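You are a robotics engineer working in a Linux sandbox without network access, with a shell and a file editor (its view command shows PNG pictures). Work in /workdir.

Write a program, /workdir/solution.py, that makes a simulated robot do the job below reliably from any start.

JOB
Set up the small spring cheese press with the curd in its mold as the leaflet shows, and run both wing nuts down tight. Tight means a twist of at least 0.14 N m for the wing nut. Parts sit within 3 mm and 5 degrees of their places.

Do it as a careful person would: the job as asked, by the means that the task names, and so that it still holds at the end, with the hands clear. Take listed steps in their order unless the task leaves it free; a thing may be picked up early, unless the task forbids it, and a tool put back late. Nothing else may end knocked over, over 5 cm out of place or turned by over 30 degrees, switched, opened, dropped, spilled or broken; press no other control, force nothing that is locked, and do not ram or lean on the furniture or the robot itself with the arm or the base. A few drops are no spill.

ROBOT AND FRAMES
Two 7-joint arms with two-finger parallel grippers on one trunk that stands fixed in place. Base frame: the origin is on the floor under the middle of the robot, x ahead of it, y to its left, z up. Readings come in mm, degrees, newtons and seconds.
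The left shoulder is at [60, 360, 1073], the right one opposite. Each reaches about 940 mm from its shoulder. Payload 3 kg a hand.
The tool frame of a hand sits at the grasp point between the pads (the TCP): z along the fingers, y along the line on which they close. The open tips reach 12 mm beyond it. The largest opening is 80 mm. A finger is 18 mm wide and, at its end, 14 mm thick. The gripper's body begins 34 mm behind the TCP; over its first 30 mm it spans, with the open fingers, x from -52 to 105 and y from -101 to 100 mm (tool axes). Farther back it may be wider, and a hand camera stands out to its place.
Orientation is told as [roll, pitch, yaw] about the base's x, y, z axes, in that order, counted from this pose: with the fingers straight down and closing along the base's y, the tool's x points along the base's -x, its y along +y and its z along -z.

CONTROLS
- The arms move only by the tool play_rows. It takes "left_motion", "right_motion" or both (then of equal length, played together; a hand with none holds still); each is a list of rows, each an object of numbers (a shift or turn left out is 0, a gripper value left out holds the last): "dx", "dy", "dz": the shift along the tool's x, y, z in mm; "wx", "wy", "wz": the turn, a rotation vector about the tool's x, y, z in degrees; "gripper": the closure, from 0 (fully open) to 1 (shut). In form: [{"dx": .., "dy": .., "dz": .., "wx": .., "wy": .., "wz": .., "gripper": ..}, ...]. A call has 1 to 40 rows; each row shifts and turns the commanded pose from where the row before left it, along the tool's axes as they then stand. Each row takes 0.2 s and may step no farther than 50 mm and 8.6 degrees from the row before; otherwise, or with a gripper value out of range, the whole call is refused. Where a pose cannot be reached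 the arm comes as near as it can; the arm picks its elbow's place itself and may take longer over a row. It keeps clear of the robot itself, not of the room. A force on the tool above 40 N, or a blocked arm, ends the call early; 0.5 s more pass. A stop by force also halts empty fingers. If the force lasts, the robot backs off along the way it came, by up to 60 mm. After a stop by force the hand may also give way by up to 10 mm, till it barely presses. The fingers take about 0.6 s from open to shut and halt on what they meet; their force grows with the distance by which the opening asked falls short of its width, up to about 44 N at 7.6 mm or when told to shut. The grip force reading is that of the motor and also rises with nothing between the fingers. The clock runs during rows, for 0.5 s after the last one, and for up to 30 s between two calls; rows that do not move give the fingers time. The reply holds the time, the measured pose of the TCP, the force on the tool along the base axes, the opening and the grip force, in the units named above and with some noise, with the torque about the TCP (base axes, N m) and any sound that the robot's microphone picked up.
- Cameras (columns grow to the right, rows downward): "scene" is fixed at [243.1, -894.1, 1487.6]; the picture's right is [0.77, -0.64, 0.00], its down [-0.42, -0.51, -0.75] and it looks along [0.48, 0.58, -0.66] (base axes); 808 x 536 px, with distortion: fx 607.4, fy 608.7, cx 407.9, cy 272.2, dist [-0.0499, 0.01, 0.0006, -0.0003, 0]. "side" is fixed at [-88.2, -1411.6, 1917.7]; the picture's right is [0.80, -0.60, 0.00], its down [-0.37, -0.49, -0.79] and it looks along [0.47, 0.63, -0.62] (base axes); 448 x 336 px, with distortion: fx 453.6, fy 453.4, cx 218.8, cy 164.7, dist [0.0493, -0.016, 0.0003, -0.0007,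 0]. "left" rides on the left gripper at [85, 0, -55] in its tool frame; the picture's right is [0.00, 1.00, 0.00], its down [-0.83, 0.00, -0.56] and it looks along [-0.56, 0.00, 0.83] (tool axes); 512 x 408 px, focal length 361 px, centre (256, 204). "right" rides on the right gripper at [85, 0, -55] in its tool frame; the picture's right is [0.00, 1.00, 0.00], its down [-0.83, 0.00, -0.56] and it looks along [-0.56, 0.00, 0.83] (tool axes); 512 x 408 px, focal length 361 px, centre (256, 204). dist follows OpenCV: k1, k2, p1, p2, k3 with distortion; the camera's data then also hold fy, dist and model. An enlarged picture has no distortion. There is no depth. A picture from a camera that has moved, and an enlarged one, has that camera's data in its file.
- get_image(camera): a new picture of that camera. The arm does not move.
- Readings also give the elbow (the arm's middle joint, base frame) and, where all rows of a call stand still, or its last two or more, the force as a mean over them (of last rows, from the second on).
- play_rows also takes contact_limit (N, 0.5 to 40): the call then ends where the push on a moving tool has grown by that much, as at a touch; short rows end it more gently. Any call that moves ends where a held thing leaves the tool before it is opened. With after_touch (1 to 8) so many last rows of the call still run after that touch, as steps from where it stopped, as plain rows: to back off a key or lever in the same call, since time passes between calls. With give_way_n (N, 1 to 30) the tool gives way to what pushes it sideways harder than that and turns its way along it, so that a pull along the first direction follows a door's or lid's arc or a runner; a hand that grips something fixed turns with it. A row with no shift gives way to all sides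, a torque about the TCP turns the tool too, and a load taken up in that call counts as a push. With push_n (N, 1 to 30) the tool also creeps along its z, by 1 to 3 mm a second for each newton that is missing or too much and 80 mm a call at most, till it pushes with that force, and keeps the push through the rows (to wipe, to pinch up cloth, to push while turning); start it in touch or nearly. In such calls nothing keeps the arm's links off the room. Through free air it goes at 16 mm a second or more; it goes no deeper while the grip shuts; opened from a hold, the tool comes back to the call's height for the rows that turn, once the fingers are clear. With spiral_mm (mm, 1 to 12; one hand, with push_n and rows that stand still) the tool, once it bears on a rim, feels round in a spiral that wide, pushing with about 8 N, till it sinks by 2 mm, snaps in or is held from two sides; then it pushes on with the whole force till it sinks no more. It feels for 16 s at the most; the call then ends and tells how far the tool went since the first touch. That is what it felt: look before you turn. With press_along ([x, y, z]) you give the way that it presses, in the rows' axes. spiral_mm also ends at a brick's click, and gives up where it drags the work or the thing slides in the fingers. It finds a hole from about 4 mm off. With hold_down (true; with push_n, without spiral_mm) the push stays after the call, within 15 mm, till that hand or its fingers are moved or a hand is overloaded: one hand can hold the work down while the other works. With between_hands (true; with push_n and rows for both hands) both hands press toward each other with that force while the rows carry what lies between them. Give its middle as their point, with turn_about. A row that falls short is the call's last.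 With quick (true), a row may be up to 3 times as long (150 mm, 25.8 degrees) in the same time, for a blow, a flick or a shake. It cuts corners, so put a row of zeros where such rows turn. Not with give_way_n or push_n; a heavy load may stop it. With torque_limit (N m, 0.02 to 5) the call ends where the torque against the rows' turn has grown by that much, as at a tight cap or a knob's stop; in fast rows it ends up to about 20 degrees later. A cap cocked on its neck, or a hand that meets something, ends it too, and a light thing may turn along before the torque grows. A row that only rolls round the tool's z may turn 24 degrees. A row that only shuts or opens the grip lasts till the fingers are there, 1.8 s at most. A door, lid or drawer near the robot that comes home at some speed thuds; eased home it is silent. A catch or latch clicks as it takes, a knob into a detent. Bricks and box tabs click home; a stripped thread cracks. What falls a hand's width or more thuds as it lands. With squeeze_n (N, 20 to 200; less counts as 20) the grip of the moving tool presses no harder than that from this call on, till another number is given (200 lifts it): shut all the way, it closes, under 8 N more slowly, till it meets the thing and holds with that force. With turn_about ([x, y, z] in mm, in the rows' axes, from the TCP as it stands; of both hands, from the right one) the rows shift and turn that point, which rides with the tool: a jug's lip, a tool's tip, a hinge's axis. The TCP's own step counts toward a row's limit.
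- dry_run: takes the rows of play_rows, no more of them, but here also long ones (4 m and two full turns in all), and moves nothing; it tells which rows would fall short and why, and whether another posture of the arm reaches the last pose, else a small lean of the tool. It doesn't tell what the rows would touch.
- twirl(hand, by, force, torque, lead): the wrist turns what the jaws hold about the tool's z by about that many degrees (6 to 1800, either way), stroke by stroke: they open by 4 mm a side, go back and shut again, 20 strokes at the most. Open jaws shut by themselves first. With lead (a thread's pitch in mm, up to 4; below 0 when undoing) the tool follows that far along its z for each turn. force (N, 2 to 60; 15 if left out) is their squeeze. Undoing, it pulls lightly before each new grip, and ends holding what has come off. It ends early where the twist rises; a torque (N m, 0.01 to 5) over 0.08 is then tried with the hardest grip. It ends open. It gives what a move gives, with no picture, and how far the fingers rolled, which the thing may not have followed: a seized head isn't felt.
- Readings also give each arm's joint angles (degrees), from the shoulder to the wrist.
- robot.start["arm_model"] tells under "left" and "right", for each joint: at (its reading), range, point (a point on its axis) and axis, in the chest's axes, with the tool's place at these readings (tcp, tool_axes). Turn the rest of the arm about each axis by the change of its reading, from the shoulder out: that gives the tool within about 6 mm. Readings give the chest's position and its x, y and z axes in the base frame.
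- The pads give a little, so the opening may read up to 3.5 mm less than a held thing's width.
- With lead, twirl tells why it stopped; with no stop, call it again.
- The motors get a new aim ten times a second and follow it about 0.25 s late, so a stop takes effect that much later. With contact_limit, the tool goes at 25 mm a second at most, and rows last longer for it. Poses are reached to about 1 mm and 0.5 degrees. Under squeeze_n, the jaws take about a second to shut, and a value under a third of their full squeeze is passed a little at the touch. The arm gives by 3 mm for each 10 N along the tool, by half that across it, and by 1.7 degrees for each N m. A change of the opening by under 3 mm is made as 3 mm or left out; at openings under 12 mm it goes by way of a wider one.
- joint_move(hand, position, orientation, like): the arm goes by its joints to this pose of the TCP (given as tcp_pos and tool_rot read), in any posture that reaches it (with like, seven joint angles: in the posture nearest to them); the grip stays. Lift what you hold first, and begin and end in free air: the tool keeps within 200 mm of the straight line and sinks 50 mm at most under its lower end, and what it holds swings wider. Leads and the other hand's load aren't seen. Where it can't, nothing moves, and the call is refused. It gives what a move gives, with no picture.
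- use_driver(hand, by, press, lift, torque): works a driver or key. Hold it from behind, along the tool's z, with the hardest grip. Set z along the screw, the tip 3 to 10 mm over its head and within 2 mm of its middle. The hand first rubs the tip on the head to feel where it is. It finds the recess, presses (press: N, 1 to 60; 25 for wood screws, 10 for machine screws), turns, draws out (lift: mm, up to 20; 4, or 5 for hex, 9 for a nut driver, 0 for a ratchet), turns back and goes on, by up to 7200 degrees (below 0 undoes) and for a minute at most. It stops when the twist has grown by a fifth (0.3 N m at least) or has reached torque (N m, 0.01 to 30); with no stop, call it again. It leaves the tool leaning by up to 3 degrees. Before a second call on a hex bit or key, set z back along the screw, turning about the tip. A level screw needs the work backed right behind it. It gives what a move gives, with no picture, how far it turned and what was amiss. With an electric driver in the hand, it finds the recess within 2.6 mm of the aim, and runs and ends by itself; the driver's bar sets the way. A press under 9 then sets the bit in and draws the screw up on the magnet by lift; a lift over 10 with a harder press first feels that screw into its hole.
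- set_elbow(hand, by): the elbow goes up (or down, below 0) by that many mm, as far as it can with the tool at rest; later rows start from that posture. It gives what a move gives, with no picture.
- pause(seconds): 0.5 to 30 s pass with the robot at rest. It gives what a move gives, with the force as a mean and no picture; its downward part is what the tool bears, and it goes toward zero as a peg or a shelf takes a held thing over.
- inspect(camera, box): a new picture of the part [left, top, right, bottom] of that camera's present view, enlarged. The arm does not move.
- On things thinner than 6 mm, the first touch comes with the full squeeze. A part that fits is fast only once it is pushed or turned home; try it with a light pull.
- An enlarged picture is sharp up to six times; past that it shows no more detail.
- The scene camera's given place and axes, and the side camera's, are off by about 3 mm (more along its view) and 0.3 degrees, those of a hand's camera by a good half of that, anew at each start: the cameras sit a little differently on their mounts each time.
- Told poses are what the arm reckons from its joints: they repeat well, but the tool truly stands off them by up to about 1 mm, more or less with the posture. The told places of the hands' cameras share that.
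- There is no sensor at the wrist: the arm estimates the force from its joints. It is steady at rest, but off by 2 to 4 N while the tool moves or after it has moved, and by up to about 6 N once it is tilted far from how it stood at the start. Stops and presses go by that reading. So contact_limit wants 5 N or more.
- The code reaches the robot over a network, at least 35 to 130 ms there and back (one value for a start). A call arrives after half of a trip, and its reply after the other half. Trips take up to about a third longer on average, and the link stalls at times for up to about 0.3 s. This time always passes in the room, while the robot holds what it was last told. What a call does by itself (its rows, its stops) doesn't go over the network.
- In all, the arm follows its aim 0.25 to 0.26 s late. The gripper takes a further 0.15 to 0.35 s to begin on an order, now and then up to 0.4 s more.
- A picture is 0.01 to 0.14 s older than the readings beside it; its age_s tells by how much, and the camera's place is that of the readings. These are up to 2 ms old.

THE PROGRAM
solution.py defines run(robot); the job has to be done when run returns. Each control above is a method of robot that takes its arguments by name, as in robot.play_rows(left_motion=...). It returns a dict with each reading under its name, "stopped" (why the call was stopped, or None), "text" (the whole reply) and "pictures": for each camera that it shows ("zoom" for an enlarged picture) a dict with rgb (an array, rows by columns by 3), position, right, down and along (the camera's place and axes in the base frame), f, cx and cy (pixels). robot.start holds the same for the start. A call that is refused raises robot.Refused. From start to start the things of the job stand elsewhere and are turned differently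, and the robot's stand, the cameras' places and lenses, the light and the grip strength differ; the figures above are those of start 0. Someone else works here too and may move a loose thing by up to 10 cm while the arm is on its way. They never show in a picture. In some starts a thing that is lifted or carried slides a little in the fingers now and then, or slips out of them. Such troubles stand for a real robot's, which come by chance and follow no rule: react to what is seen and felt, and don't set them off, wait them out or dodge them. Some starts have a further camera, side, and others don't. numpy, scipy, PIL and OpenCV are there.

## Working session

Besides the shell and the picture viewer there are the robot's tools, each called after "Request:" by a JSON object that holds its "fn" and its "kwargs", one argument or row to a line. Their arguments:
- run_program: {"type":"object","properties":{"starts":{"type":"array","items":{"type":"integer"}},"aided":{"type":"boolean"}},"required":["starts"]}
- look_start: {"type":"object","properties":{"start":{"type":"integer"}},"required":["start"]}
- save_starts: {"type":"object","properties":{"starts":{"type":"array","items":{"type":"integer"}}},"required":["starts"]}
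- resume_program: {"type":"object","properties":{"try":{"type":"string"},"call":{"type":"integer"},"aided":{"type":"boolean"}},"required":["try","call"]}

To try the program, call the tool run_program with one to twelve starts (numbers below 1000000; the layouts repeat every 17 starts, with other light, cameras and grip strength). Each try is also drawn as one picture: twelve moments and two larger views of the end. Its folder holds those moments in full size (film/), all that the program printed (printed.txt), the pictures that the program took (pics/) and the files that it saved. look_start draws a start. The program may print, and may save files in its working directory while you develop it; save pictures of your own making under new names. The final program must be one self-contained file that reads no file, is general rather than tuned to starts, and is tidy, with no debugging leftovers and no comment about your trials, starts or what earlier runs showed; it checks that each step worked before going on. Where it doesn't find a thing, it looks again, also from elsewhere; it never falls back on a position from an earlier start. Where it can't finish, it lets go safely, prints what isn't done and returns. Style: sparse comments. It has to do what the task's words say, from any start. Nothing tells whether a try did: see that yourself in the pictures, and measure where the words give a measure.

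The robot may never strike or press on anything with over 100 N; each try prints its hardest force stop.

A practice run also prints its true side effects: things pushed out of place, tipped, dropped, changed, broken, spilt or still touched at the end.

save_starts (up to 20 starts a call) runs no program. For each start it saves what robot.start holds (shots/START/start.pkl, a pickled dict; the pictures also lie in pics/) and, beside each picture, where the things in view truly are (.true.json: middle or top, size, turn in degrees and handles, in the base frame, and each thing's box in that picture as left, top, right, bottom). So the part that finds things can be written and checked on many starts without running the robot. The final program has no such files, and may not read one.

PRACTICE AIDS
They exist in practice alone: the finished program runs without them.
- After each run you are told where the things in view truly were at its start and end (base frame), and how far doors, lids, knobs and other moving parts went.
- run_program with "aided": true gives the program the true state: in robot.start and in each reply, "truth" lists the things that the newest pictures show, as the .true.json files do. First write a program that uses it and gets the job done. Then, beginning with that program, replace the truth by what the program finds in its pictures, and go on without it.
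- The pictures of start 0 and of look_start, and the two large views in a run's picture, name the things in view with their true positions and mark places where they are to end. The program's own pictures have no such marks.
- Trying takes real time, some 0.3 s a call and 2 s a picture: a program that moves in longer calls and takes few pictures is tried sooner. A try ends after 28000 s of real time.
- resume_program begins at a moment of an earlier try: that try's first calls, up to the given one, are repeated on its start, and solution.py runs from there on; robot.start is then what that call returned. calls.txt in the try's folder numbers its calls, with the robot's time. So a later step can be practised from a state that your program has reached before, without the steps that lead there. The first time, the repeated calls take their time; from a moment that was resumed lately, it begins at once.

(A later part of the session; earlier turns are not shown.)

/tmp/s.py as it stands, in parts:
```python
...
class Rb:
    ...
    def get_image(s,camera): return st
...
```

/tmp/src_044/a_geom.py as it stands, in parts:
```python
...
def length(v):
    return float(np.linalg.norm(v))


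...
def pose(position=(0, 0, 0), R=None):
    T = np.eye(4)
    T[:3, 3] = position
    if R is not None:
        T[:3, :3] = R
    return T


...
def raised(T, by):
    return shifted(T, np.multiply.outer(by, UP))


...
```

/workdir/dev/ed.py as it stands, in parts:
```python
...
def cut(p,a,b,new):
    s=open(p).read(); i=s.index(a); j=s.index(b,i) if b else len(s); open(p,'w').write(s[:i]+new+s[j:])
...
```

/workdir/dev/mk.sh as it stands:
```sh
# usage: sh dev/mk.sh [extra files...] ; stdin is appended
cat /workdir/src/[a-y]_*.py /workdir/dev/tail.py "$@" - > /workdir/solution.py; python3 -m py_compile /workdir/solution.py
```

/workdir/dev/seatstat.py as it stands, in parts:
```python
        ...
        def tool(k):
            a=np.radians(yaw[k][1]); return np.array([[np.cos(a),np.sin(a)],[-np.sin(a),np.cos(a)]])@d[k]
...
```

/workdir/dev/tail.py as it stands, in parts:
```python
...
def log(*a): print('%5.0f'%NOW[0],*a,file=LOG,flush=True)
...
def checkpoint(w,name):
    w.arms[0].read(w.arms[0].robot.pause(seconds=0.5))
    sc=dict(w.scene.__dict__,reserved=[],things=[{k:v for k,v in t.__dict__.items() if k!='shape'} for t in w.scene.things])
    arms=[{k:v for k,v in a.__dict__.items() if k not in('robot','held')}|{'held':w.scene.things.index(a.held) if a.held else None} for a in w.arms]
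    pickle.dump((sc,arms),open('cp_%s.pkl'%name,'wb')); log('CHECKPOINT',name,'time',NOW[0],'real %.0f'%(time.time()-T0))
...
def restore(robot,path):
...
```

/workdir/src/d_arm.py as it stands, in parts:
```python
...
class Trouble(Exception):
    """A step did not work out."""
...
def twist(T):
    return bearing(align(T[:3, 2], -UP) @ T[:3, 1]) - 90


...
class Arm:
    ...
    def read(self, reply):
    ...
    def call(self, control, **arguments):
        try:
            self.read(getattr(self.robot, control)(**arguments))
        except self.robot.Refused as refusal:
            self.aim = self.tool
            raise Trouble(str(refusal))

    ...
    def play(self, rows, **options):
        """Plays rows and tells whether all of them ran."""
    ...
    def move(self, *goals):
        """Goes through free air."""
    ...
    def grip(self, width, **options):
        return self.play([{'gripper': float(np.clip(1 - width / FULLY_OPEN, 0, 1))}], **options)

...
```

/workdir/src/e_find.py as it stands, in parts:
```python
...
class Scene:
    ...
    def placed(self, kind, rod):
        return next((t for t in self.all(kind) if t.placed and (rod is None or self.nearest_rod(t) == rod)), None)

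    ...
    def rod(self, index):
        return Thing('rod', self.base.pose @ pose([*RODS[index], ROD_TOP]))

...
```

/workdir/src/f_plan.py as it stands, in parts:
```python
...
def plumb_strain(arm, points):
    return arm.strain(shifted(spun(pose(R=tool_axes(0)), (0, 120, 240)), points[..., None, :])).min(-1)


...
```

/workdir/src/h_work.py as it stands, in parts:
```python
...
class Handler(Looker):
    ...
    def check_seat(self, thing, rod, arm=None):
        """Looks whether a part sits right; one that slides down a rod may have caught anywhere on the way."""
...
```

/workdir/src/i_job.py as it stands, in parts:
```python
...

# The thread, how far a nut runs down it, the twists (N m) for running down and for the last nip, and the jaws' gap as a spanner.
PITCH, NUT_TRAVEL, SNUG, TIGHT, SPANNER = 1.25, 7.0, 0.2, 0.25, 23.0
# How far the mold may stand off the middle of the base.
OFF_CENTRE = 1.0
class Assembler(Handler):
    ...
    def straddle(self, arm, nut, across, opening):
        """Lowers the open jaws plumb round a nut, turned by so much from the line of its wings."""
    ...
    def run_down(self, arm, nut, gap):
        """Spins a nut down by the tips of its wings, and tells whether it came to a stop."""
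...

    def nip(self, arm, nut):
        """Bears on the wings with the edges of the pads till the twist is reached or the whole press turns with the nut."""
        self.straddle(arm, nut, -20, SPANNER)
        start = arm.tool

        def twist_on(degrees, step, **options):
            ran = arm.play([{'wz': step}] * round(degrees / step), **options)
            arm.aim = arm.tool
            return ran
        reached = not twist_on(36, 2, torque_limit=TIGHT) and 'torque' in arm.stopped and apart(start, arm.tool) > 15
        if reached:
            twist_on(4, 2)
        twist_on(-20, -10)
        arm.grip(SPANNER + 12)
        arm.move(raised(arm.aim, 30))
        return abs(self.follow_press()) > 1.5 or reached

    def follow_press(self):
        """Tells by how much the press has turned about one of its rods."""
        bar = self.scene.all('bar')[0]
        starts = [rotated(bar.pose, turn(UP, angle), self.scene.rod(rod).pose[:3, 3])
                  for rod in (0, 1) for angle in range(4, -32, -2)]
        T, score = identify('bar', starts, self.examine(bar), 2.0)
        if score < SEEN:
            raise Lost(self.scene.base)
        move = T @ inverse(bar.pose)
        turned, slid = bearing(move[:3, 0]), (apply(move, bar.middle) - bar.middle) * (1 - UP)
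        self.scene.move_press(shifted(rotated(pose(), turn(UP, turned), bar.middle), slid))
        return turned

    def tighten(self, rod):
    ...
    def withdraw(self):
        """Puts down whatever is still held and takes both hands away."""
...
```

```bash
cd /workdir && cat > dev/nip_lib.py <<'E'
def things(w):
    r=w.arms[0].robot.get_image(camera='right'); t=r.get('truth') or []
    t=t['things'] if isinstance(t,dict) else t
    r=w.arms[0].robot.get_image(camera='scene'); u=r.get('truth') or []
    u=u['things'] if isinstance(u,dict) else u
    return list(t)+[x for x in u if x not in t]
def truth(w,tag):
    by={}
    for x in things(w): by.setdefault(x['name'],[]).append(x)
    if 'spring press base' not in by: log('  TRUTH',tag,'no base',list(by)); return
    b=by['spring press base'][0]; c=np.array(b['centre'][:2])
    log('  TRUTH',tag,'base',c,b['yaw'],' '.join('%s(%d,%d)'%(n.split()[-1][:4],*(np.array(by[n][0]['centre'][:2])-c)) for n in ('whey dish','cheese mold','drained curd','maple follower','walnut pusher','oak crossbar') if n in by),
        'nuts',sorted({(x['centre'][0],x['centre'][2],x['yaw']) for x in by.get('wing nut',[])}))
def state(a,tag):
    r=a.reply; log('   ',tag,'tw %.1f'%twist(a.tool),'M %.2f'%r[a.side+'_moment'][2],'F',a.force,'w',a.width,a.squeeze,(a.stopped or '')[:70])
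def ready(w,rod):
    nut,tip=w.scene.placed('nut',rod),w.scene.rod(rod).pose[:3,3]
    arm=min(w.arms,key=lambda a:plumb_strain(a,tip)+length(a.tool[:3,3]-tip)/1000)
    w.check_seat(nut,rod,arm)
    return arm,nut,nut.pose[2,3]-tip[2]+NUT_TRAVEL
E
sh dev/mk.sh dev/nip_lib.py <<'E'
def run(robot):
    w=restore(robot,'/workdir/runs/049_start91/cp_nut1.pkl'); w.deadline=1e9
    truth(w,'begin')
    arm,nut,gap=ready(w,0); w.run_down(arm,nut,gap); log(arm.reply['text'][-300:])
    arm,nut,gap=ready(w,0); log('gap',gap); truth(w,'first')
    checkpoint(w,'half')
    w.run_down(arm,nut,gap); w.follow_press(); truth(w,'second')
    arm,nut,gap=ready(w,0); log('gap',gap)
    checkpoint(w,'down')
    w.straddle(arm,nut,90,50); state(arm,'straddled')
    arm.grip(0,squeeze_n=200); state(arm,'gripped')
    for i in range(25):
        arm.play([{'wz':3}]); arm.aim=arm.tool; state(arm,'step %d'%i)
        if i%5==4: truth(w,'step')
        if arm.width<30: break
    arm.grip(60); arm.move(raised(arm.aim,30)); truth(w,'end')
E
t=$(grep "CHECKPOINT nut1 " runs/049_start91/log.txt | awk '{print $5}'); grep " $t s pause" runs/049_start91/calls.txt
```

```text
1013 1370.5 s pause
```

Request:
{"fn": "resume_program", "kwargs": {
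  "try": "049_start91",
  "call": 1013,
  "aided": true
}}

```text
start 91: the program ran to its end; ended at 1611 s after 100 calls; force stops 0; side effects: none; picture: runs/051_start91/film.png
truly, at the start (base frame, mm): spring press base middle [850.0, -209.0, 825.0], turned 176.0 degrees; whey dish middle [774.0, 211.0, 768.0], turned 153.0 degrees; cheese mold middle [798.0, 50.0, 787.0], turned 133.0 degrees; drained curd middle [839.0, -385.0, 778.0], turned -90.0 degrees; maple follower middle [920.0, -418.0, 761.0], turned -68.0 degrees; walnut pusher middle [819.0, -512.0, 772.0], turned 94.0 degrees; oak crossbar middle [755.0, -465.0, 774.0], turned -90.0 degrees; spring cup middle [627.0, 88.0, 750.0], turned 115.0 degrees; press spring middle [886.0, 164.0, 759.0], turned -50.0 degrees; wide washer middle [685.0, 55.0, 766.0], turned -90.0 degrees; spring cup middle [685.0, -375.0, 762.0], turned -90.0 degrees; press spring middle [714.0, -585.0, 771.0], turned -4.0 degrees; wide washer middle [685.0, -495.0, 766.0], turned -90.0 degrees; wing nut middle [680.0, -233.0, 753.0], turned 170.0 degrees; wing nut middle [622.0, -609.0, 753.0], turned 38.0 degrees
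truly, at the end (base frame, mm): spring press base middle [700.0, -173.0, 825.0], turned 169.0 degrees; whey dish middle [699.0, -172.0, 772.0], turned 95.0 degrees; cheese mold middle [699.0, -173.0, 795.0], turned 136.0 degrees; drained curd middle [698.0, -173.0, 786.0], turned -87.0 degrees; maple follower middle [700.0, -172.0, 823.0], turned -124.0 degrees; walnut pusher middle [700.0, -172.0, 834.0], turned 83.0 degrees; oak crossbar middle [700.0, -174.0, 856.0], turned -11.0 degrees; spring cup middle [626.0, -158.0, 868.0], turned 118.0 degrees; press spring middle [625.0, -158.0, 880.0], turned -47.0 degrees; wide washer middle [626.0, -158.0, 895.0], turned -87.0 degrees; spring cup middle [773.0, -188.0, 868.0], turned -86.0 degrees; press spring middle [772.0, -189.0, 880.0], turned -1.0 degrees; wide washer middle [773.0, -187.0, 895.0], turned -48.0 degrees; wing nut middle [626.0, -159.0, 908.0], turned 128.0 degrees; wing nut middle [773.0, -188.0, 914.0], turned -136.0 degrees; cheese mold board middle [760.0, 85.0, 758.0], turned -90.0 degrees
```

```bash
cd /workdir; cat runs/051_start91/log.txt | grep -v "elbow raised\|TURN\|seatfit" | sed "s/ q \[[^]]*\]//" | cut -c1-230; grep pause runs/051_start91/calls.txt | tail -3
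```

```text
    0   TRUTH begin base [ 701. -173.] 169.0 dish(-1,1) mold(0,1) curd(-2,1) foll(0,2) push(0,2) cros(0,0) nuts [(627.0, 914.0, 58.0), (774.0, 914.0, -136.0)]
 1375   seated True nut [0.   0.   1.47] lean 0.8
 1385     grip 56.0 r [ 626.4 -159.1  952.1] y148 s0.4 err [-0.5  0.7 -3.2] F [1.1, -0.4, 0.7] M 0.27 w 55.5 0.0 
 1391     lowered True 0.0 over the level F [ 1.7  1.4 -0.5]
 1460     STOP r [ 626.6 -159.3  915.1] y-113 s0.1 err [-1.5  1.2 -7.9] F [0.7, -2.1, 1.6] M 0.17 w 57.7 0.0 ['fingers rolled: 1160.0', 'strokes: 7']
 1463 9
right_gripper_force: 0.1
right_joint angles: [58.9, 23.1, -41.9, 114.2, 20.1, 49.8, 118.9]
right_elbow: [199.8, -234.0, 1340.1]
right joints allow a turn about the tool's z of: [20.0, -340.0]
chest position: [0.1, -0.2, 1073.1]
chest axes: [[1.0, 0.0, 0.0], [0.0, 1.0, 0.0001], [0.0, -0.0001, 1.0]]
 1477   seated True nut [-0.    0.   -2.94] lean 0.7
 1477 gap 2.0572930710272885
 1477   TRUTH first base [ 700. -173.] 169.0 dish(0,1) mold(0,0) curd(-2,1) foll(0,2) push(0,1) cros(0,0) nuts [(626.0, 910.0, -22.0), (774.0, 914.0, -136.0)]
 1480 CHECKPOINT half time 1480.4 real 1435
 1488     grip 56.0 r [ 626.4 -160.3  951.5] y68 s0.2 err [ 0.5 -0.1  0.6] F [0.7, 0.0, 0.8] M 0.05 w 55.9 0.1 
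 1495     lowered True 0.2 over the level F [-0.4  0.2  1. ]
 1556     STOP r [ 625.4 -159.9  911.9] y30 s0.8 err [ 0.5 -0.2 -4.1] F [0.6, 0.5, 1.1] M 0.21 w 15.5 27.1 ['fingers rolled: 559.0', 'strokes: 6', 'stopped: the grip shut on nothing']
 1564   PRESS turned 0.2
 1564   TRUTH second base [ 699. -174.] 169.0 dish(0,1) mold(0,1) curd(-2,1) foll(0,2) push(0,2) cros(0,0) nuts [(625.0, 908.0, -180.0), (773.0, 914.0, -136.0)]
 1569   seated True nut [ 0.    0.   -4.04] lean 0.7
 1569 gap 0.9561846849364883
 1573 CHECKPOINT down time 1572.6 real 1630
 1577     grip 50.0 r [ 625.6 -158.9  950. ] y90 s0.2 err [0.3 0.7 0.2] F [0.8, 1.1, 0.0] M 0.34 w 50.0 0.0 
 1582     lowered True 0.8 over the level F [1.  0.9 1.8]
 1582     straddled tw -269.7 M 0.41 F [1.  0.9 1.8] w 50.0 0.0 
 1584     grip 0.0 r [ 625.1 -159.6  915.6] y90 s0.4 err [-0.1  0.5  0.4] F [1.2, 0.7, 1.4] M 0.37 w 37.7 26.9 
 1584     gripped tw -269.7 M 0.37 F [1.2 0.7 1.4] w 37.7 26.9 
 1585     step 0 tw 87.3 M 0.32 F [2.3 0.1 1.2] w 37.7 26.8 
 1585     step 1 tw 84.1 M 0.28 F [ 2.1 -0.9  1.1] w 37.7 27.1 
 1586     step 2 tw 81.3 M 0.28 F [ 1.7 -0.3  0.2] w 37.7 27.3 
 1587     step 3 tw 78.2 M 0.34 F [0.3 0.3 0.5] w 37.7 26.5 
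 1588     step 4 tw 75.3 M 0.24 F [1.1 0.7 1.8] w 37.7 27.3 
 1588   TRUTH step base [ 699. -174.] 169.0 dish(0,1) mold(0,1) curd(-1,1) foll(0,2) push(0,2) cros(1,0) nuts [(626.0, 908.0, 165.0), (773.0, 914.0, -136.0)]
 1589     step 5 tw 72.2 M 0.32 F [ 1.6 -0.6  2. ] w 37.7 26.6 
 1590     step 6 tw 69.1 M 0.30 F [-0.2 -0.2  2.1] w 37.7 27.1 
 1591     step 7 tw 66.3 M 0.28 F [2.  0.3 2.4] w 37.7 27.2 
 1592     step 8 tw 63.4 M 0.15 F [2.2 1.4 0.6] w 37.7 27.3 
 1592     step 9 tw 60.4 M 0.36 F [ 0.7 -0.4  1.5] w 37.7 26.8 
 1592   TRUTH step base [ 699. -174.] 169.0 dish(0,1) mold(0,1) curd(-1,1) foll(0,2) push(0,2) cros(1,0) nuts [(626.0, 908.0, 150.0), (773.0, 914.0, -136.0)]
 1594     step 10 tw 57.4 M 0.42 F [1.3 0.4 1.2] w 37.7 26.7 
 1594     step 11 tw 54.6 M 0.46 F [-0.4  0.5  2.4] w 37.7 26.5 
 1595     step 12 tw 51.6 M 0.46 F [ 2.6 -0.1  1.5] w 37.7 26.4 
 1596     step 13 tw 48.5 M 0.47 F [ 1.6 -1.3  0.5] w 37.7 26.9 
 1597     step 14 tw 45.7 M 0.39 F [ 2.5 -0.8  0.9] w 37.7 26.7 
 1597   TRUTH step base [ 699. -174.] 169.0 dish(0,1) mold(0,1) curd(-1,1) foll(0,2) push(0,2) cros(1,0) nuts [(626.0, 908.0, 135.0), (773.0, 914.0, -136.0)]
 1598     step 15 tw 42.7 M 0.46 F [2.1 1.4 2.1] w 37.7 27.1 
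 1599     step 16 tw 39.8 M 0.48 F [1.6 0.5 1.7] w 37.7 26.3 
 1600     step 17 tw 36.5 M 0.57 F [1.  2.1 1.9] w 37.7 26.7 
 1601     step 18 tw 33.6 M 0.45 F [ 2.4 -0.8  0.6] w 37.4 26.1 
 1602     step 19 tw 30.5 M 0.42 F [-0.6 -0.5  2.6] w 37.4 26.6 
 1602   TRUTH step base [ 699. -174.] 169.0 dish(0,1) mold(0,1) curd(-2,1) foll(0,2) push(0,2) cros(0,0) nuts [(626.0, 908.0, 129.0), (773.0, 914.0, -136.0)]
 1604     step 20 tw 27.4 M 0.37 F [ 0.2 -0.1  2.9] w 37.4 25.9 
 1604     step 21 tw 24.5 M 0.44 F [0.6 0.5 0.4] w 37.4 25.8 
 1605     step 22 tw 21.5 M 0.36 F [-0.3  1.   0.4] w 36.6 24.9 
 1606     step 23 tw 18.2 M 0.27 F [ 0.3 -0.3  1.1] w 36.3 22.9 
 1607     step 24 tw 15.2 M 0.22 F [ 1.4 -0.4  1.1] w 35.9 22.1 
 1607   TRUTH step base [ 700. -173.] 169.0 dish(-1,1) mold(-1,0) curd(-2,0) foll(0,1) push(0,1) cros(0,-1) nuts [(626.0, 908.0, 128.0), (773.0, 914.0, -136.0)]
 1609     grip 60.0 r [ 625. -159.  915.] y15 s0.1 err [-0.1  0.   0. ] F [1.6, 1.4, 2.7] M 0.18 w 59.9 0.1 
 1610   TRUTH end base [ 700. -173.] 169.0 dish(-1,1) mold(-1,0) curd(-2,0) foll(0,1) push(0,1) cros(0,-1) nuts [(626.0, 908.0, 128.0), (773.0, 914.0, -136.0)]
1013 1370.5 s pause
1042 1480.4 s pause
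1067 1572.6 s pause
```

```bash
cd /workdir && sh dev/mk.sh dev/nip_lib.py <<'E'
def run(robot):
    w=restore(robot,'/workdir/runs/051_start91/cp_down.pkl'); w.deadline=1e9
    arm,nut=w.arms[1] if w.arms[1].side=='right' else w.arms[0],w.scene.placed('nut',0)
    w.straddle(arm,nut,90,50); arm.grip(0,squeeze_n=200)
    arm.play([{'wz':6}]*11); arm.aim=arm.tool; state(arm,'tips')
    arm.grip(60); arm.move(raised(arm.aim,30)); arm.grip(80); truth(w,'tips')
    arm,nut,gap=ready(w,0)
    checkpoint(w,'snug')
    w.straddle(arm,nut,-20,23); state(arm,'straddled')
    arm.play([{'wz':2}]*8); state(arm,'16')
    for i in range(22):
        arm.play([{'wz':1}]+[{'wz':0}]*3); state(arm,'step %d'%(17+i))
        if i>3: truth(w,'step')
    arm.play([{'wz':-10}]*2); arm.aim=arm.tool
    arm.grip(35); arm.move(raised(arm.aim,30)); truth(w,'end')
E
```

```text
(no output)
```

Request:
{"fn": "resume_program", "kwargs": {
  "try": "051_start91",
  "call": 1067,
  "aided": true
}}

```text
start 91: the program ran to its end; ended at 1652 s after 90 calls; force stops 0; side effects: none; picture: runs/052_start91/film.png
truly, at the start (base frame, mm): spring press base middle [850.0, -209.0, 825.0], turned 176.0 degrees; whey dish middle [774.0, 211.0, 768.0], turned 153.0 degrees; cheese mold middle [798.0, 50.0, 787.0], turned 133.0 degrees; drained curd middle [839.0, -385.0, 778.0], turned -90.0 degrees; maple follower middle [920.0, -418.0, 761.0], turned -68.0 degrees; walnut pusher middle [819.0, -512.0, 772.0], turned 94.0 degrees; oak crossbar middle [755.0, -465.0, 774.0], turned -90.0 degrees; spring cup middle [627.0, 88.0, 750.0], turned 115.0 degrees; press spring middle [886.0, 164.0, 759.0], turned -50.0 degrees; wide washer middle [685.0, 55.0, 766.0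], turned -90.0 degrees; spring cup middle [685.0, -375.0, 762.0], turned -90.0 degrees; press spring middle [714.0, -585.0, 771.0], turned -4.0 degrees; wide washer middle [685.0, -495.0, 766.0], turned -90.0 degrees; wing nut middle [680.0, -233.0, 753.0], turned 170.0 degrees; wing nut middle [622.0, -609.0, 753.0], turned 38.0 degrees
truly, at the end (base frame, mm): spring press base middle [693.0, -192.0, 825.0], turned 154.0 degrees; whey dish middle [692.0, -191.0, 772.0], turned 81.0 degrees; cheese mold middle [693.0, -190.0, 795.0], turned 123.0 degrees; maple follower middle [694.0, -189.0, 823.0], turned -139.0 degrees; walnut pusher middle [694.0, -189.0, 834.0], turned 68.0 degrees; oak crossbar middle [693.0, -192.0, 856.0], turned -26.0 degrees; spring cup middle [625.0, -159.0, 868.0], turned 106.0 degrees; press spring middle [624.0, -159.0, 880.0], turned -60.0 degrees; wide washer middle [625.0, -159.0, 895.0], turned -100.0 degrees; wide washer middle [759.0, -226.0, 895.0], turned -65.0 degrees; wing nut middle [625.0, -159.0, 908.0], turned 113.0 degrees; wing nut middle [760.0, -226.0, 914.0], turned -151.0 degrees; cheese mold board middle [760.0, 85.0, 758.0], turned -90.0 degrees; curd board middle [760.0, -465.0, 758.0], turned -90.0 degrees
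```

```bash
cd /workdir; cat runs/052_start91/log.txt | grep -v "elbow raised\|TURN\|seatfit" | sed "s/ q \[[^]]*\]//; s/, (77[0-9].*//" | cut -c1-190; grep pause runs/052_start91/calls.txt | tail -1
```

```text
 1577     grip 50.0 r [ 625.6 -158.8  950.2] y90 s0.2 err [0.3 0.8 0.4] F [0.8, 1.1, 0.0] M 0.34 w 50.0 0.0 
 1582     lowered True -0.3 over the level F [0.8 0.7 0.5]
 1584     grip 0.0 r [ 625.  -159.6  914.5] y90 s0.4 err [-0.   0.5  0.2] F [0.9, 0.6, 0.2] M 0.34 w 37.7 26.9 
 1587     tips tw 24.1 M 0.28 F [-0.7  2.   0.3] w 37.0 25.5 
 1588     grip 60.0 r [ 625.  -159.9  914.2] y24 s0.2 err [0. 0. 0.] F [-0.2, 2.4, 0.1] M 0.23 w 59.9 0.0 
 1590   TRUTH tips base [ 699. -174.] 169.0 dish(-1,1) mold(0,1) foll(0,2) push(0,2) cros(0,0) nuts [(625.0, 908.0, 129.0)
 1594   seated True nut [ 0.    0.   -4.23] lean 1.1
 1597 CHECKPOINT snug time 1597.0 real 400
 1602     grip 23.0 r [ 625.2 -158.9  950.2] y109 s0.1 err [0.  0.7 0.6] F [1.9, -0.7, 0.9] M 0.21 w 22.6 0.1 
 1607     lowered True 0.0 over the level F [ 1.8 -0.6  2.4]
 1607     straddled tw -251.2 M 0.35 F [ 1.8 -0.6  2.4] w 22.6 0.1 
 1610     16 tw -267.0 M 0.26 F [ 2.6  0.5 -0.4] w 22.6 0.0 
 1611     step 17 tw -268.0 M 0.25 F [1.8 0.4 0.3] w 22.6 0.1 
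 1612     step 18 tw -269.0 M 0.21 F [1.4 1.3 1.2] w 22.6 0.0 
 1614     step 19 tw 90.0 M 0.15 F [0.2 1.9 1.7] w 22.6 0.0 
 1616     step 20 tw 88.6 M 0.26 F [1.  0.7 2.4] w 22.6 0.1 
 1617     step 21 tw 87.6 M 0.20 F [ 1.2 -0.4  2.1] w 22.6 0.0 
 1617   TRUTH step base [ 699. -174.] 169.0 dish(-1,1) mold(0,1) foll(0,2) push(0,2) cros(0,0) nuts [(625.0, 908.0, 129.0)
 1619     step 22 tw 86.6 M 0.21 F [-0.3  0.4  2.3] w 22.6 0.1 
 1619   TRUTH step base [ 699. -174.] 169.0 dish(-1,1) mold(0,1) foll(0,2) push(0,2) cros(0,0) nuts [(625.0, 908.0, 129.0)
 1620     step 23 tw 85.8 M 0.15 F [1.3 0.  2.5] w 22.6 0.5 
 1620   TRUTH step base [ 699. -174.] 169.0 dish(-1,1) mold(0,1) foll(0,2) push(0,2) cros(0,0) nuts [(625.0, 908.0, 129.0)
 1622     step 24 tw 84.8 M 0.22 F [ 0.  -1.9  2.6] w 22.6 0.0 
 1622   TRUTH step base [ 699. -174.] 169.0 dish(-1,1) mold(0,1) foll(0,2) push(0,2) cros(0,0) nuts [(625.0, 908.0, 128.0)
 1624     step 25 tw 83.9 M 0.32 F [ 1.7 -0.3  2.8] w 22.9 1.2 
 1624   TRUTH step base [ 699. -174.] 169.0 dish(-1,1) mold(0,1) foll(0,2) push(0,2) cros(0,0) nuts [(625.0, 908.0, 128.0)
 1626     step 26 tw 83.1 M 0.40 F [ 2.4 -0.4  2.1] w 23.3 2.8 
 1626   TRUTH step base [ 699. -174.] 169.0 dish(-1,1) mold(0,1) foll(0,2) push(0,2) cros(0,0) nuts [(625.0, 908.0, 128.0)
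 1628     STOP r [ 624.7 -159.9  914.5] y82 s0.0 err [-0.2  0.2  0.5] F [0.9, -0.7, 2.9] M 0.33 w 16.3 8.1 ['stopped in row 4 (right hand): the held thing left the tool; the commanded pose i
 1628     step 27 tw 82.2 M 0.33 F [ 0.9 -0.7  2.9] w 16.3 8.1 stopped in row 4 (right hand): the held thing left the tool; the comma
 1628   TRUTH step base [ 693. -192.] 154.0 dish(-1,1) mold(0,2) foll(1,3) push(1,3) cros(0,0) nuts [(625.0, 908.0, 113.0), (760.0, 914.0, -151.0)]
 1629     step 28 tw 81.1 M 0.27 F [ 2.1 -0.8  2. ] w 22.6 0.0 
 1629   TRUTH step base [ 693. -192.] 154.0 dish(-1,1) mold(0,2) foll(1,3) push(1,3) cros(0,0) nuts [(625.0, 908.0, 113.0), (760.0, 914.0, -151.0)]
 1631     step 29 tw 80.2 M 0.33 F [1.6 0.4 0.9] w 22.6 0.2 
 1631   TRUTH step base [ 693. -192.] 154.0 dish(-1,1) mold(0,2) foll(1,3) push(1,3) cros(0,0) nuts [(625.0, 908.0, 113.0), (760.0, 914.0, -151.0)]
 1633     step 30 tw 79.2 M 0.32 F [ 1.5 -0.6  2.1] w 22.6 0.0 
 1633   TRUTH step base [ 693. -192.] 154.0 dish(-1,1) mold(0,2) foll(1,3) push(1,3) cros(0,0) nuts [(625.0, 908.0, 113.0), (760.0, 914.0, -151.0)]
 1635     step 31 tw 78.2 M 0.32 F [1.6 1.  0.6] w 22.6 0.0 
 1635   TRUTH step base [ 693. -192.] 154.0 dish(-1,1) mold(0,2) foll(1,3) push(1,3) cros(0,0) nuts [(625.0, 908.0, 113.0), (760.0, 914.0, -151.0)]
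 1637     step 32 tw 77.2 M 0.31 F [1.7 1.4 2.2] w 22.6 0.2 
 1637   TRUTH step base [ 693. -192.] 154.0 dish(-1,1) mold(0,2) foll(1,3) push(1,3) cros(0,0) nuts [(625.0, 908.0, 113.0), (760.0, 914.0, -151.0)]
 1639     step 33 tw 76.2 M 0.25 F [1.7 0.9 2.1] w 22.6 0.1 
 1639   TRUTH step base [ 693. -192.] 154.0 dish(-1,1) mold(0,2) foll(1,3) push(1,3) cros(0,0) nuts [(625.0, 908.0, 113.0), (760.0, 914.0, -151.0)]
 1640     step 34 tw 75.3 M 0.23 F [1.3 0.1 1.8] w 22.6 0.1 
 1640   TRUTH step base [ 693. -192.] 154.0 dish(-1,1) mold(0,2) foll(1,3) push(1,3) cros(0,0) nuts [(625.0, 908.0, 113.0), (760.0, 914.0, -151.0)]
 1642     step 35 tw 74.3 M 0.15 F [0.4 0.  2.5] w 22.6 0.1 
 1642   TRUTH step base [ 693. -192.] 154.0 dish(-1,1) mold(0,2) foll(1,3) push(1,3) cros(0,0) nuts [(625.0, 908.0, 113.0), (760.0, 914.0, -151.0)]
 1644     step 36 tw 73.3 M 0.25 F [ 0.8 -0.8  2.5] w 22.6 0.1 
 1644   TRUTH step base [ 693. -192.] 154.0 dish(-1,1) mold(0,2) foll(1,3) push(1,3) cros(0,0) nuts [(625.0, 908.0, 113.0), (760.0, 914.0, -151.0)]
 1646     step 37 tw 72.3 M 0.28 F [ 1.6 -0.6  3. ] w 22.6 0.1 
 1646   TRUTH step base [ 693. -192.] 154.0 dish(-1,1) mold(0,2) foll(1,3) push(1,3) cros(0,0) nuts [(625.0, 908.0, 113.0), (760.0, 914.0, -151.0)]
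 1648     step 38 tw 71.3 M 0.25 F [2.6 0.8 2.3] w 22.6 0.0 
 1648   TRUTH step base [ 693. -192.] 154.0 dish(-1,1) mold(0,2) foll(1,3) push(1,3) cros(0,0) nuts [(625.0, 908.0, 113.0), (760.0, 914.0, -151.0)]
 1650     grip 35.0 r [ 624.6 -159.5  914.3] y91 s0.1 err [ 0.2 -0.5 -0.2] F [0.7, -0.6, 0.8] M 0.3 w 34.8 0.1 
 1651   TRUTH end base [ 693. -192.] 154.0 dish(-1,1) mold(0,2) foll(1,3) push(1,3) cros(0,0) nuts [(625.0, 908.0, 113.0), (760.0, 914.0, -151.0)]
1087 1597.0 s pause
```

```bash
cd /workdir && sh dev/mk.sh dev/nip_lib.py <<'E'
def mean_m(arm,n=6):
    v=[]
    for i in range(n):
        arm.call('pause',seconds=0.5); v.append(arm.reply[arm.side+'_moment'][2])
    return '%.2f+-%.2f'%(np.mean(v),np.std(v))
def run(robot):
    w=restore(robot,'/workdir/runs/052_start91/cp_snug.pkl'); w.deadline=1e9
    arm,nut=w.arms[1] if w.arms[1].side=='right' else w.arms[0],w.scene.placed('nut',0)
    w.straddle(arm,nut,-20,26); state(arm,'straddled'); log(mean_m(arm))
    arm.grip(0,squeeze_n=200); state(arm,'shut'); log(mean_m(arm)); truth(w,'shut')
    for i in range(13):
        arm.play([{'wz':1}]*2); state(arm,'step %d'%(2*i+2)); log(mean_m(arm))
        if i%2: truth(w,'step')
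    arm.play([{'wz':-2}]); state(arm,'back'); log(mean_m(arm)); arm.aim=arm.tool
    arm.grip(35); log(mean_m(arm)); arm.move(raised(arm.aim,30)); truth(w,'end')
    w.follow_press()
    for k in range(3):
        arm,nut,gap=ready(w,1); log('gap',gap)
        if w.run_down(arm,nut,gap): break
    w.follow_press(); arm,nut,gap=ready(w,1); truth(w,'down1'); checkpoint(w,'down1')
    w.straddle(arm,nut,-20,26); state(arm,'straddled'); log(mean_m(arm))
    arm.grip(0,squeeze_n=200); state(arm,'shut'); log(mean_m(arm)); truth(w,'shut')
    for i in range(12):
        arm.play([{'wz':2}]*3); state(arm,'step %d'%(6*i+6)); log(mean_m(arm)); truth(w,'step')
    arm.aim=arm.tool; arm.grip(35); log(mean_m(arm)); arm.move(raised(arm.aim,30)); truth(w,'end')
E
```

```text
(no output)
```

Request:
{"fn": "resume_program", "kwargs": {
  "try": "052_start91",
  "call": 1087,
  "aided": true
}}

```text
start 91: the program ran to its end; ended at 2067 s after 332 calls; force stops 0; side effects: none; picture: runs/053_start91/film.png
truly, at the start (base frame, mm): spring press base middle [850.0, -209.0, 825.0], turned 176.0 degrees; whey dish middle [774.0, 211.0, 768.0], turned 153.0 degrees; cheese mold middle [798.0, 50.0, 787.0], turned 133.0 degrees; drained curd middle [839.0, -385.0, 778.0], turned -90.0 degrees; maple follower middle [920.0, -418.0, 761.0], turned -68.0 degrees; walnut pusher middle [819.0, -512.0, 772.0], turned 94.0 degrees; oak crossbar middle [755.0, -465.0, 774.0], turned -90.0 degrees; spring cup middle [627.0, 88.0, 750.0], turned 115.0 degrees; press spring middle [886.0, 164.0, 759.0], turned -50.0 degrees; wide washer middle [685.0, 55.0, 766.0], turned -90.0 degrees; spring cup middle [685.0, -375.0, 762.0], turned -90.0 degrees; press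 spring middle [714.0, -585.0, 771.0], turned -4.0 degrees; wide washer middle [685.0, -495.0, 766.0], turned -90.0 degrees; wing nut middle [680.0, -233.0, 753.0], turned 170.0 degrees; wing nut middle [622.0, -609.0, 753.0], turned 38.0 degrees
truly, at the end (base frame, mm): spring press base middle [743.0, -144.0, 825.0], turned 105.0 degrees; whey dish middle [744.0, -143.0, 772.0], turned 32.0 degrees; cheese mold middle [744.0, -142.0, 795.0], turned 74.0 degrees; maple follower middle [745.0, -143.0, 823.0], turned 174.0 degrees; walnut pusher middle [745.0, -143.0, 834.0], turned 20.0 degrees; oak crossbar middle [742.0, -144.0, 856.0], turned -74.0 degrees; spring cup middle [722.0, -72.0, 868.0], turned 56.0 degrees; wide washer middle [722.0, -72.0, 895.0], turned -149.0 degrees; spring cup middle [763.0, -216.0, 868.0], turned -148.0 degrees; press spring middle [762.0, -216.0, 880.0], turned -63.0 degrees; wide washer middle [763.0, -216.0, 895.0], turned -110.0 degrees; wing nut middle [723.0, -72.0, 908.0], turned 65.0 degrees; wing nut middle [763.0, -217.0, 908.0], turned -129.0 degrees; curd board middle [760.0, -465.0, 758.0], turned -90.0 degrees; spring press leaflet middle [1098.0, -155.0, 878.0], turned -87.0 degrees; cheese mold board middle [763.0, 99.0, 758.0], turned -91.0 degrees
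```

```bash
cd /workdir; cat runs/053_start91/log.txt | grep -v "elbow raised\|TURN\|seatfit" | sed "s/ q \[[^]]*\]//; s/\.0\([,)]\)/\1/g" | cut -c1-190; grep pause runs/053_start91/calls.txt | tail -1
```

```text
 1602     grip 26.0 r [ 625.3 -158.7  950.3] y109 s0.1 err [0.1 0.9 0.7] F [1.9, -0.7, 0.9] M 0.21 w 26.6 0.0 
 1609     lowered True 0.1 over the level F [1.  0.6 1. ]
 1609     straddled tw -251.2 M 0.33 F [1.  0.6 1. ] w 26.6 0.0 
 1616 0.33+-0.00
 1617     grip 0.0 r [ 625.2 -160.   914.7] y109 s0.2 err [-0.2  0.4  0.9] F [-0.4, 0.4, 0.8] M 0.33 w 15.2 26.7 
 1617     shut tw -251.2 M 0.33 F [-0.4  0.4  0.8] w 15.2 26.7 
 1624 0.31+-0.01
 1624   TRUTH shut base [ 699. -174.] 169.0 dish(0,1) mold(0,1) foll(0,2) push(0,2) cros(0,0) nuts [(626, 908, 128), (773, 914, -136)]
 1625     step 2 tw -253.1 M 0.35 F [1.4 1.1 2. ] w 14.8 26.7 
 1632 0.32+-0.01
 1633     step 4 tw -255.1 M 0.46 F [1.3 0.7 3.7] w 14.8 27.6 
 1640 0.42+-0.01
 1640   TRUTH step base [ 699. -174.] 169.0 dish(0,1) mold(0,1) foll(0,2) push(0,2) cros(0,0) nuts [(626, 908, 128), (773, 914, -136)]
 1641     step 6 tw -257.1 M 0.58 F [ 1.9 -1.7  2.6] w 15.2 26.7 
 1648 0.52+-0.02
 1649     step 8 tw -258.8 M 0.62 F [0.5 0.3 1.6] w 15.2 26.8 
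 1656 0.54+-0.01
 1656   TRUTH step base [ 699. -174.] 169.0 dish(0,1) mold(0,1) foll(0,2) push(0,2) cros(0,0) nuts [(626, 908, 128), (773, 914, -136)]
 1658     step 10 tw -261.1 M 0.47 F [0.8 0.1 1.3] w 15.2 27.6 
 1664 0.42+-0.02
 1665     step 12 tw -262.8 M 0.56 F [1.6 0.3 0.4] w 15.5 27.1 
 1672 0.52+-0.03
 1672   TRUTH step base [ 699. -174.] 169.0 dish(0,1) mold(0,1) foll(0,2) push(0,2) cros(0,0) nuts [(626, 908, 128), (773, 914, -136)]
 1674     step 14 tw -264.5 M 0.77 F [2.1 0.2 1.3] w 15.5 27.3 
 1680 0.72+-0.02
 1682     step 16 tw -266.4 M 0.79 F [-0.4  2.1  1.9] w 15.9 27.4 
 1688 0.76+-0.01
 1688   TRUTH step base [ 699. -174.] 168.0 dish(0,1) mold(0,0) foll(0,1) push(0,1) cros(1,-1) nuts [(626, 908, 127), (773, 914, -137)]
 1690     step 18 tw -268.7 M 0.48 F [2.6 1.5 2.1] w 15.9 27.3 
 1697 0.43+-0.01
 1698     step 20 tw 88.9 M 0.51 F [2.7 1.1 1.3] w 15.9 26.6 
 1705 0.52+-0.01
 1705   TRUTH step base [ 698. -182.] 162.0 dish(0,1) mold(1,0) foll(1,2) push(1,1) cros(1,0) nuts [(627, 908, 122), (770, 914, -143)]
 1706     step 22 tw 87.3 M 0.65 F [2.4 1.5 1.2] w 15.5 26.5 
 1713 0.64+-0.01
 1714     step 24 tw 84.8 M 0.40 F [7.9 1.5 1.3] w 15.9 27.0 
 1721 0.40+-0.01
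 1721   TRUTH step base [ 697. -187.] 158.0 dish(-1,1) mold(0,0) foll(0,2) push(0,1) cros(0,0) nuts [(627, 908, 118), (766, 914, -147)]
 1722     step 26 tw 83.2 M 0.58 F [5.6 2.  2. ] w 15.9 27.2 
 1729 0.58+-0.00
 1730     back tw 84.8 M 0.35 F [5.2 1.8 1.7] w 15.5 27.2 
 1737 0.38+-0.01
 1738     grip 35.0 r [ 625.  -160.2  914.7] y85 s0.0 err [-0.7 -1.  -0.1] F [1.9, 0.3, 0.4] M 0.29 w 35.5 0.1 
 1745 0.30+-0.00
 1746   TRUTH end base [ 695. -188.] 157.0 dish(0,1) mold(0,0) foll(1,2) push(1,1) cros(1,0) nuts [(626, 908, 116), (764, 914, -148)]
 1752   PRESS turned -12.0
 1757   seated True nut [0.   0.   1.56] lean 0.9
 1757 gap 6.563641980835996
 1762     grip 56.0 r [ 762.8 -218.6  954.7] y122 s0.1 err [-0.4 -1.1 -0.7] F [-0.3, -1.7, 0.5] M 0.29 w 56.6 0.1 
 1767     lowered True -0.1 over the level F [1.  0.2 1.1]
 1835     STOP r [ 763.3 -218.8  917.3] y-109 s0.3 err [-0.4 -2.1 -3.7] F [0.9, -0.2, 0.5] M 0.28 w 57.7 0.1 ['fingers rolled: 1130.0', 'strokes: 7']
 1844   seated True nut [ 0.    0.   -2.49] lean 0.6
 1844 gap 2.5089675315139175
 1854     grip 56.0 r [ 763.6 -219.9  951.8] y71 s0.0 err [ 0.  -0.7  0.4] F [-0.2, -0.2, 2.2] M 0.29 w 55.9 0.1 
 1860     lowered True 0.0 over the level F [1.1 0.9 0.9]
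 1915     STOP r [ 763.4 -218.9  911.5] y77 s0.1 err [-0.4 -0.2 -4.7] F [1.6, 0.6, 2.3] M 0.32 w 15.9 15.8 ['fingers rolled: 584.0', 'strokes: 5', 'stopped: the grip shut on nothing']
 1924   PRESS turned -0.3
 1929   seated True nut [ 0.    0.   -4.69] lean 0.5
 1929   TRUTH down1 base [ 695. -189.] 157.0 dish(0,1) mold(0,1) foll(1,2) push(1,2) cros(1,0) nuts [(626, 908, 116), (764, 908, -71)]
 1932 CHECKPOINT down1 time 1932.3 real 906
 1936     grip 26.0 r [ 762.7 -218.1  949.2] y88 s0.1 err [-0.3  0.3  0. ] F [1.2, -0.2, 1.3] M 0.21 w 26.3 0.0 
 1940     lowered True -0.3 over the level F [2.1 0.1 1.5]
 1940     straddled tw 88.3 M 0.23 F [2.1 0.1 1.5] w 26.3 0.0 
 1947 0.23+-0.00
 1948     grip 0.0 r [ 763.3 -218.5  914. ] y88 s0.1 err [ 0.3 -0.1  0.1] F [2.5, 0.3, 1.5] M 0.26 w 15.2 26.9 
 1948     shut tw 88.2 M 0.26 F [2.5 0.3 1.5] w 15.2 26.9 
 1955 0.26+-0.01
 1955   TRUTH shut base [ 695. -189.] 156.0 dish(0,1) mold(0,1) foll(1,2) push(0,2) cros(0,0) nuts [(626, 908, 116), (764, 908, -71)]
 1957     step 6 tw 82.8 M 0.56 F [ 2.7 -0.6  1.5] w 15.2 26.9 
 1964 0.49+-0.01
 1964   TRUTH step base [ 695. -189.] 156.0 dish(0,1) mold(0,1) foll(1,2) push(0,2) cros(0,0) nuts [(626, 908, 116), (764, 908, -72)]
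 1965     step 12 tw 76.7 M 0.40 F [ 0.9 -2.4  1.6] w 15.2 26.7 
 1972 0.33+-0.02
 1972   TRUTH step base [ 695. -189.] 156.0 dish(0,1) mold(0,1) foll(1,2) push(0,2) cros(0,0) nuts [(626, 908, 116), (764, 908, -78)]
 1974     step 18 tw 70.8 M 0.56 F [ 1.2 -0.8  2. ] w 15.5 26.8 
 1980 0.47+-0.02
 1980   TRUTH step base [ 695. -189.] 156.0 dish(0,1) mold(0,1) foll(1,2) push(1,2) cros(0,0) nuts [(626, 908, 116), (764, 908, -78)]
 1982     step 24 tw 64.8 M 0.67 F [-2.  -1.   3.1] w 16.3 26.8 
 1989 0.66+-0.01
 1989   TRUTH step base [ 696. -185.] 153.0 dish(-1,1) mold(0,1) foll(0,2) push(0,2) cros(0,0) nuts [(629, 908, 113), (763, 908, -81)]
 1990     step 30 tw 59.0 M 0.59 F [-1.3  0.5  1.8] w 16.3 27.7 
 1997 0.58+-0.01
 1997   TRUTH step base [ 700. -178.] 148.0 dish(-1,1) mold(0,1) foll(0,2) push(0,2) cros(0,0) nuts [(636, 908, 107), (763, 908, -87)]
 1999     step 36 tw 53.1 M 0.64 F [-1.6 -1.8  2.7] w 16.3 27.0 
 2006 0.62+-0.00
 2006   TRUTH step base [ 704. -172.] 142.0 dish(0,1) mold(0,1) foll(1,2) push(1,2) cros(0,0) nuts [(645, 908, 101), (763, 908, -93)]
 2008     step 42 tw 46.8 M 0.52 F [-2.1  0.7  1.9] w 16.3 26.8 
 2014 0.53+-0.01
 2014   TRUTH step base [ 709. -163.] 135.0 dish(1,1) mold(1,1) foll(2,2) push(2,2) cros(1,0) nuts [(656, 908, 95), (762, 908, -100)]
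 2016     step 48 tw 41.3 M 1.00 F [-2.6  0.6  2.3] w 16.3 27.6 
 2023 0.94+-0.02
 2023   TRUTH step base [ 714. -160.] 130.0 dish(1,2) mold(1,2) foll(2,2) push(1,2) cros(0,0) nuts [(665, 908, 90), (762, 908, -104)]
 2024     step 54 tw 35.3 M 0.71 F [-2.7  1.   1.4] w 16.3 27.1 
 2031 0.71+-0.02
 2031   TRUTH step base [ 720. -154.] 124.0 dish(1,1) mold(1,2) foll(2,2) push(1,2) cros(0,0) nuts [(677, 908, 84), (762, 908, -110)]
 2033     step 60 tw 29.2 M 0.78 F [-2.2  1.9  1.1] w 16.3 27.6 
 2040 0.76+-0.01
 2040   TRUTH step base [ 727. -152.] 118.0 dish(1,2) mold(1,3) foll(2,2) push(2,2) cros(0,1) nuts [(691, 908, 78), (763, 908, -116)]
 2041     step 66 tw 23.4 M 0.65 F [-3.   0.8  1.3] w 16.3 27.2 
 2048 0.67+-0.02
 2048   TRUTH step base [ 734. -147.] 112.0 dish(1,1) mold(1,2) foll(2,2) push(2,2) cros(0,0) nuts [(705, 908, 72), (763, 908, -122)]
 2050     step 72 tw 16.9 M 0.50 F [-1.4  2.9  1.1] w 16.3 26.5 
 2057 0.48+-0.01
 2057   TRUTH step base [ 743. -144.] 105.0 dish(1,1) mold(1,2) foll(2,1) push(2,1) cros(-1,0) nuts [(723, 908, 65), (763, 908, -129)]
 2058     grip 35.0 r [ 763.4 -218.6  913.3] y16 s0.2 err [ 1.1 -1.2 -0.9] F [1.2, 0.3, 2.3] M 0.23 w 35.1 0.0 
 2065 0.24+-0.00
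 2066   TRUTH end base [ 743. -144.] 105.0 dish(1,1) mold(1,2) foll(2,1) push(2,1) cros(-1,0) nuts [(723, 908, 65), (763, 908, -129)]
1416 2065.1 s pause
```

```bash
cd /workdir && grep -n "def persist" -A48 src/h_work.py; grep -n "def recover" -A36 src/h_work.py | head -60; cat dev/ed.py; grep -n "SPANNER\|TIGHT" src/*.py
```

```text
304:    def persist(self, step, search=True):
305-        """Repeats a step, told how much has gone wrong so far, until it reports that it is done."""
306-        failures, trouble = 0, None
307-        while failures < TRIES:
308-            if max(arm.time for arm in self.arms) > self.deadline:
309-                raise Stuck('it takes too long')
310-            try:
311-                if trouble:
312-                    self.recover(trouble, search)
313-                trouble = None
314-                if step(0.6 * failures):
315-                    return
316-                failures += 0.25
317-            except Trouble as error:
318-                failures, trouble = failures + 1, error
319-        raise Stuck(trouble or 'there is no headway')
255:    def recover(self, trouble, search):
256-        print(f'trying again: {trouble}')
257-        for arm in self.arms:
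258-            arm.rest(1.0)
259-            if arm.held:
260-                try:
261-                    self.feel(arm)
262-                except Trouble:
263-                    lost = arm.held
264-                    lost.pose = arm.tool @ arm.load
265-                    lost.pose[2, 3] = self.scene.floors(lost.middle, 0)[0]
266-                    arm.held, trouble = None, Lost(lost)
267-                    arm.grip(arm.held_width + 9)
268-            if self.scene and self.headroom(arm, arm.aim, 5) < 15:
269-                arm.move(raised(arm.aim, 20 - self.headroom(arm, arm.aim, 0).clip(-70, 0)))
270-            if self.scene and not arm.held and arm.width < FULLY_OPEN - 3:
271-                self.leave(arm, arm.aim)
272-        if search and isinstance(trouble, Lost):
273-            self.find_again(trouble.thing)
274-        if isinstance(trouble, Blocked) and len(trouble.thing.snags) > 1:
275-            self.check_boards(trouble.thing.middle)
276-
277-    def find_on_seat(self, thing, rod):
278-        """Tells whether a part is where it belongs, be it that the whole press has moved."""
279-        base, thing.pose = self.scene.base, self.seat(thing.kind, rod)
280-        if identify('base', [base.pose], self.examine(base), 2.0)[1] < PLAIN:
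281-            self.find_again(base)
282-        with contextlib.suppress(Lost):
283-            self.check_seat(thing, rod)
284-        return thing.placed
285-
286-    def find_again(self, thing):
287-        scene, was, rod = self.scene, thing.pose, self.scene.nearest_rod(thing)
288-        vacant = thing.kind in SEATS and not scene.placed(thing.kind, rod)
289-        if vacant and length((self.seat(thing.kind, rod) - was)[:2, 3]) < 20 and self.find_on_seat(thing, rod):
290-            return
291-        known, gone = scene.things, scene.aboard(thing) if thing.kind == 'base' else [thing]
import os
os.chdir('/workdir')
def sub(p,a,b,n=1):
    s=open(p).read(); assert a in s,(p,a); open(p,'w').write(s.replace(a,b) if n==0 else s.replace(a,b,n))
def cut(p,a,b,new):
    s=open(p).read(); i=s.index(a); j=s.index(b,i) if b else len(s); open(p,'w').write(s[:i]+new+s[j:])
import glob
A,B,C,D,E,F,G,H,I=sorted(glob.glob('src/[a-i]_*.py'))
src/i_job.py:6:PITCH, NUT_TRAVEL, SNUG, TIGHT, SPANNER = 1.25, 7.0, 0.2, 0.25, 23.0
src/i_job.py:132:        self.straddle(arm, nut, -20, SPANNER)
src/i_job.py:139:        reached = not twist_on(36, 2, torque_limit=TIGHT) and 'torque' in arm.stopped and apart(start, arm.tool) > 15
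src/i_job.py:143:        arm.grip(SPANNER + 12)
```

```bash
cd /workdir && python - <<'E'
exec(open('/workdir/dev/ed.py').read())
cut(I,"# The thread, how far","# How far the mold","""# The thread, how far a nut runs down it, the width of its boss, and the twists (N m) that end running down and the last nip.
PITCH, NUT_TRAVEL, BOSS, SNUG, FIRM = 1.25, 7.0, 16.8, 0.2, 0.6
""")
cut(I,"    def nip(self, arm, nut):","    def follow_press",'''    def nip(self, arm, nut):
        """Clamps a nut by its boss and turns it on, the edges of the pads bearing on its wings.

        It is tight once the whole press turns with it, which takes about 0.3 N m.
        """
        self.straddle(arm, nut, -24, BOSS + 9)
        try:
            arm.grip(0, squeeze_n=200)
            if abs(arm.width - BOSS) > 3.5:
                raise Trouble('the jaws did not close on the boss of the nut')
            firm = not arm.play([{'wz': 1.5}] * 12, torque_limit=FIRM) and 'torque' in arm.stopped
        finally:
            arm.aim = arm.tool
            arm.grip(BOSS + 18)
        arm.move(raised(arm.aim, 30))
        return self.follow_press() < -3 or firm

''')
E
grep -n "^TRIES\|TRIES =" src/*.py; awk 'length>130' src/*.py; sh dev/mk.sh dev/nip_lib.py <<'E'
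def run(robot):
    w=restore(robot,'/workdir/runs/051_start91/cp_down.pkl'); w.deadline=1e9
    truth(w,'begin'); w.tighten(0); truth(w,'0'); w.tighten(1); truth(w,'1'); w.withdraw()
E
```

```text
src/h_work.py:22:TRIES, PATIENCE = 9, 4500
```

Request:
{"fn": "resume_program", "kwargs": {
  "try": "051_start91",
  "call": 1067,
  "aided": true
}}

```text
start 91: the program ran to its end; ended at 1906 s after 152 calls; force stops 0; side effects: none; picture: runs/054_start91/film.png
truly, at the start (base frame, mm): spring press base middle [850.0, -209.0, 825.0], turned 176.0 degrees; whey dish middle [774.0, 211.0, 768.0], turned 153.0 degrees; cheese mold middle [798.0, 50.0, 787.0], turned 133.0 degrees; drained curd middle [839.0, -385.0, 778.0], turned -90.0 degrees; maple follower middle [920.0, -418.0, 761.0], turned -68.0 degrees; walnut pusher middle [819.0, -512.0, 772.0], turned 94.0 degrees; oak crossbar middle [755.0, -465.0, 774.0], turned -90.0 degrees; spring cup middle [627.0, 88.0, 750.0], turned 115.0 degrees; press spring middle [886.0, 164.0, 759.0], turned -50.0 degrees; wide washer middle [685.0, 55.0, 766.0], turned -90.0 degrees; spring cup middle [685.0, -375.0, 762.0], turned -90.0 degrees; press spring middle [714.0, -585.0, 771.0], turned -4.0 degrees; wide washer middle [685.0, -495.0, 766.0], turned -90.0 degrees; wing nut middle [680.0, -233.0, 753.0], turned 170.0 degrees; wing nut middle [622.0, -609.0, 753.0], turned 38.0 degrees
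truly, at the end (base frame, mm): spring press base middle [700.0, -162.0, 825.0], turned 157.0 degrees; whey dish middle [700.0, -161.0, 772.0], turned 84.0 degrees; cheese mold middle [700.0, -161.0, 795.0], turned 125.0 degrees; maple follower middle [701.0, -160.0, 823.0], turned -136.0 degrees; walnut pusher middle [701.0, -160.0, 834.0], turned 71.0 degrees; oak crossbar middle [700.0, -162.0, 856.0], turned -23.0 degrees; spring cup middle [631.0, -133.0, 868.0], turned 107.0 degrees; press spring middle [630.0, -133.0, 880.0], turned -58.0 degrees; wide washer middle [631.0, -133.0, 895.0], turned -98.0 degrees; spring cup middle [769.0, -191.0, 868.0], turned -97.0 degrees; press spring middle [769.0, -191.0, 880.0], turned -12.0 degrees; wide washer middle [769.0, -190.0, 895.0], turned -59.0 degrees; wing nut middle [631.0, -133.0, 908.0], turned 117.0 degrees; wing nut middle [769.0, -191.0, 908.0], turned -77.0 degrees
```

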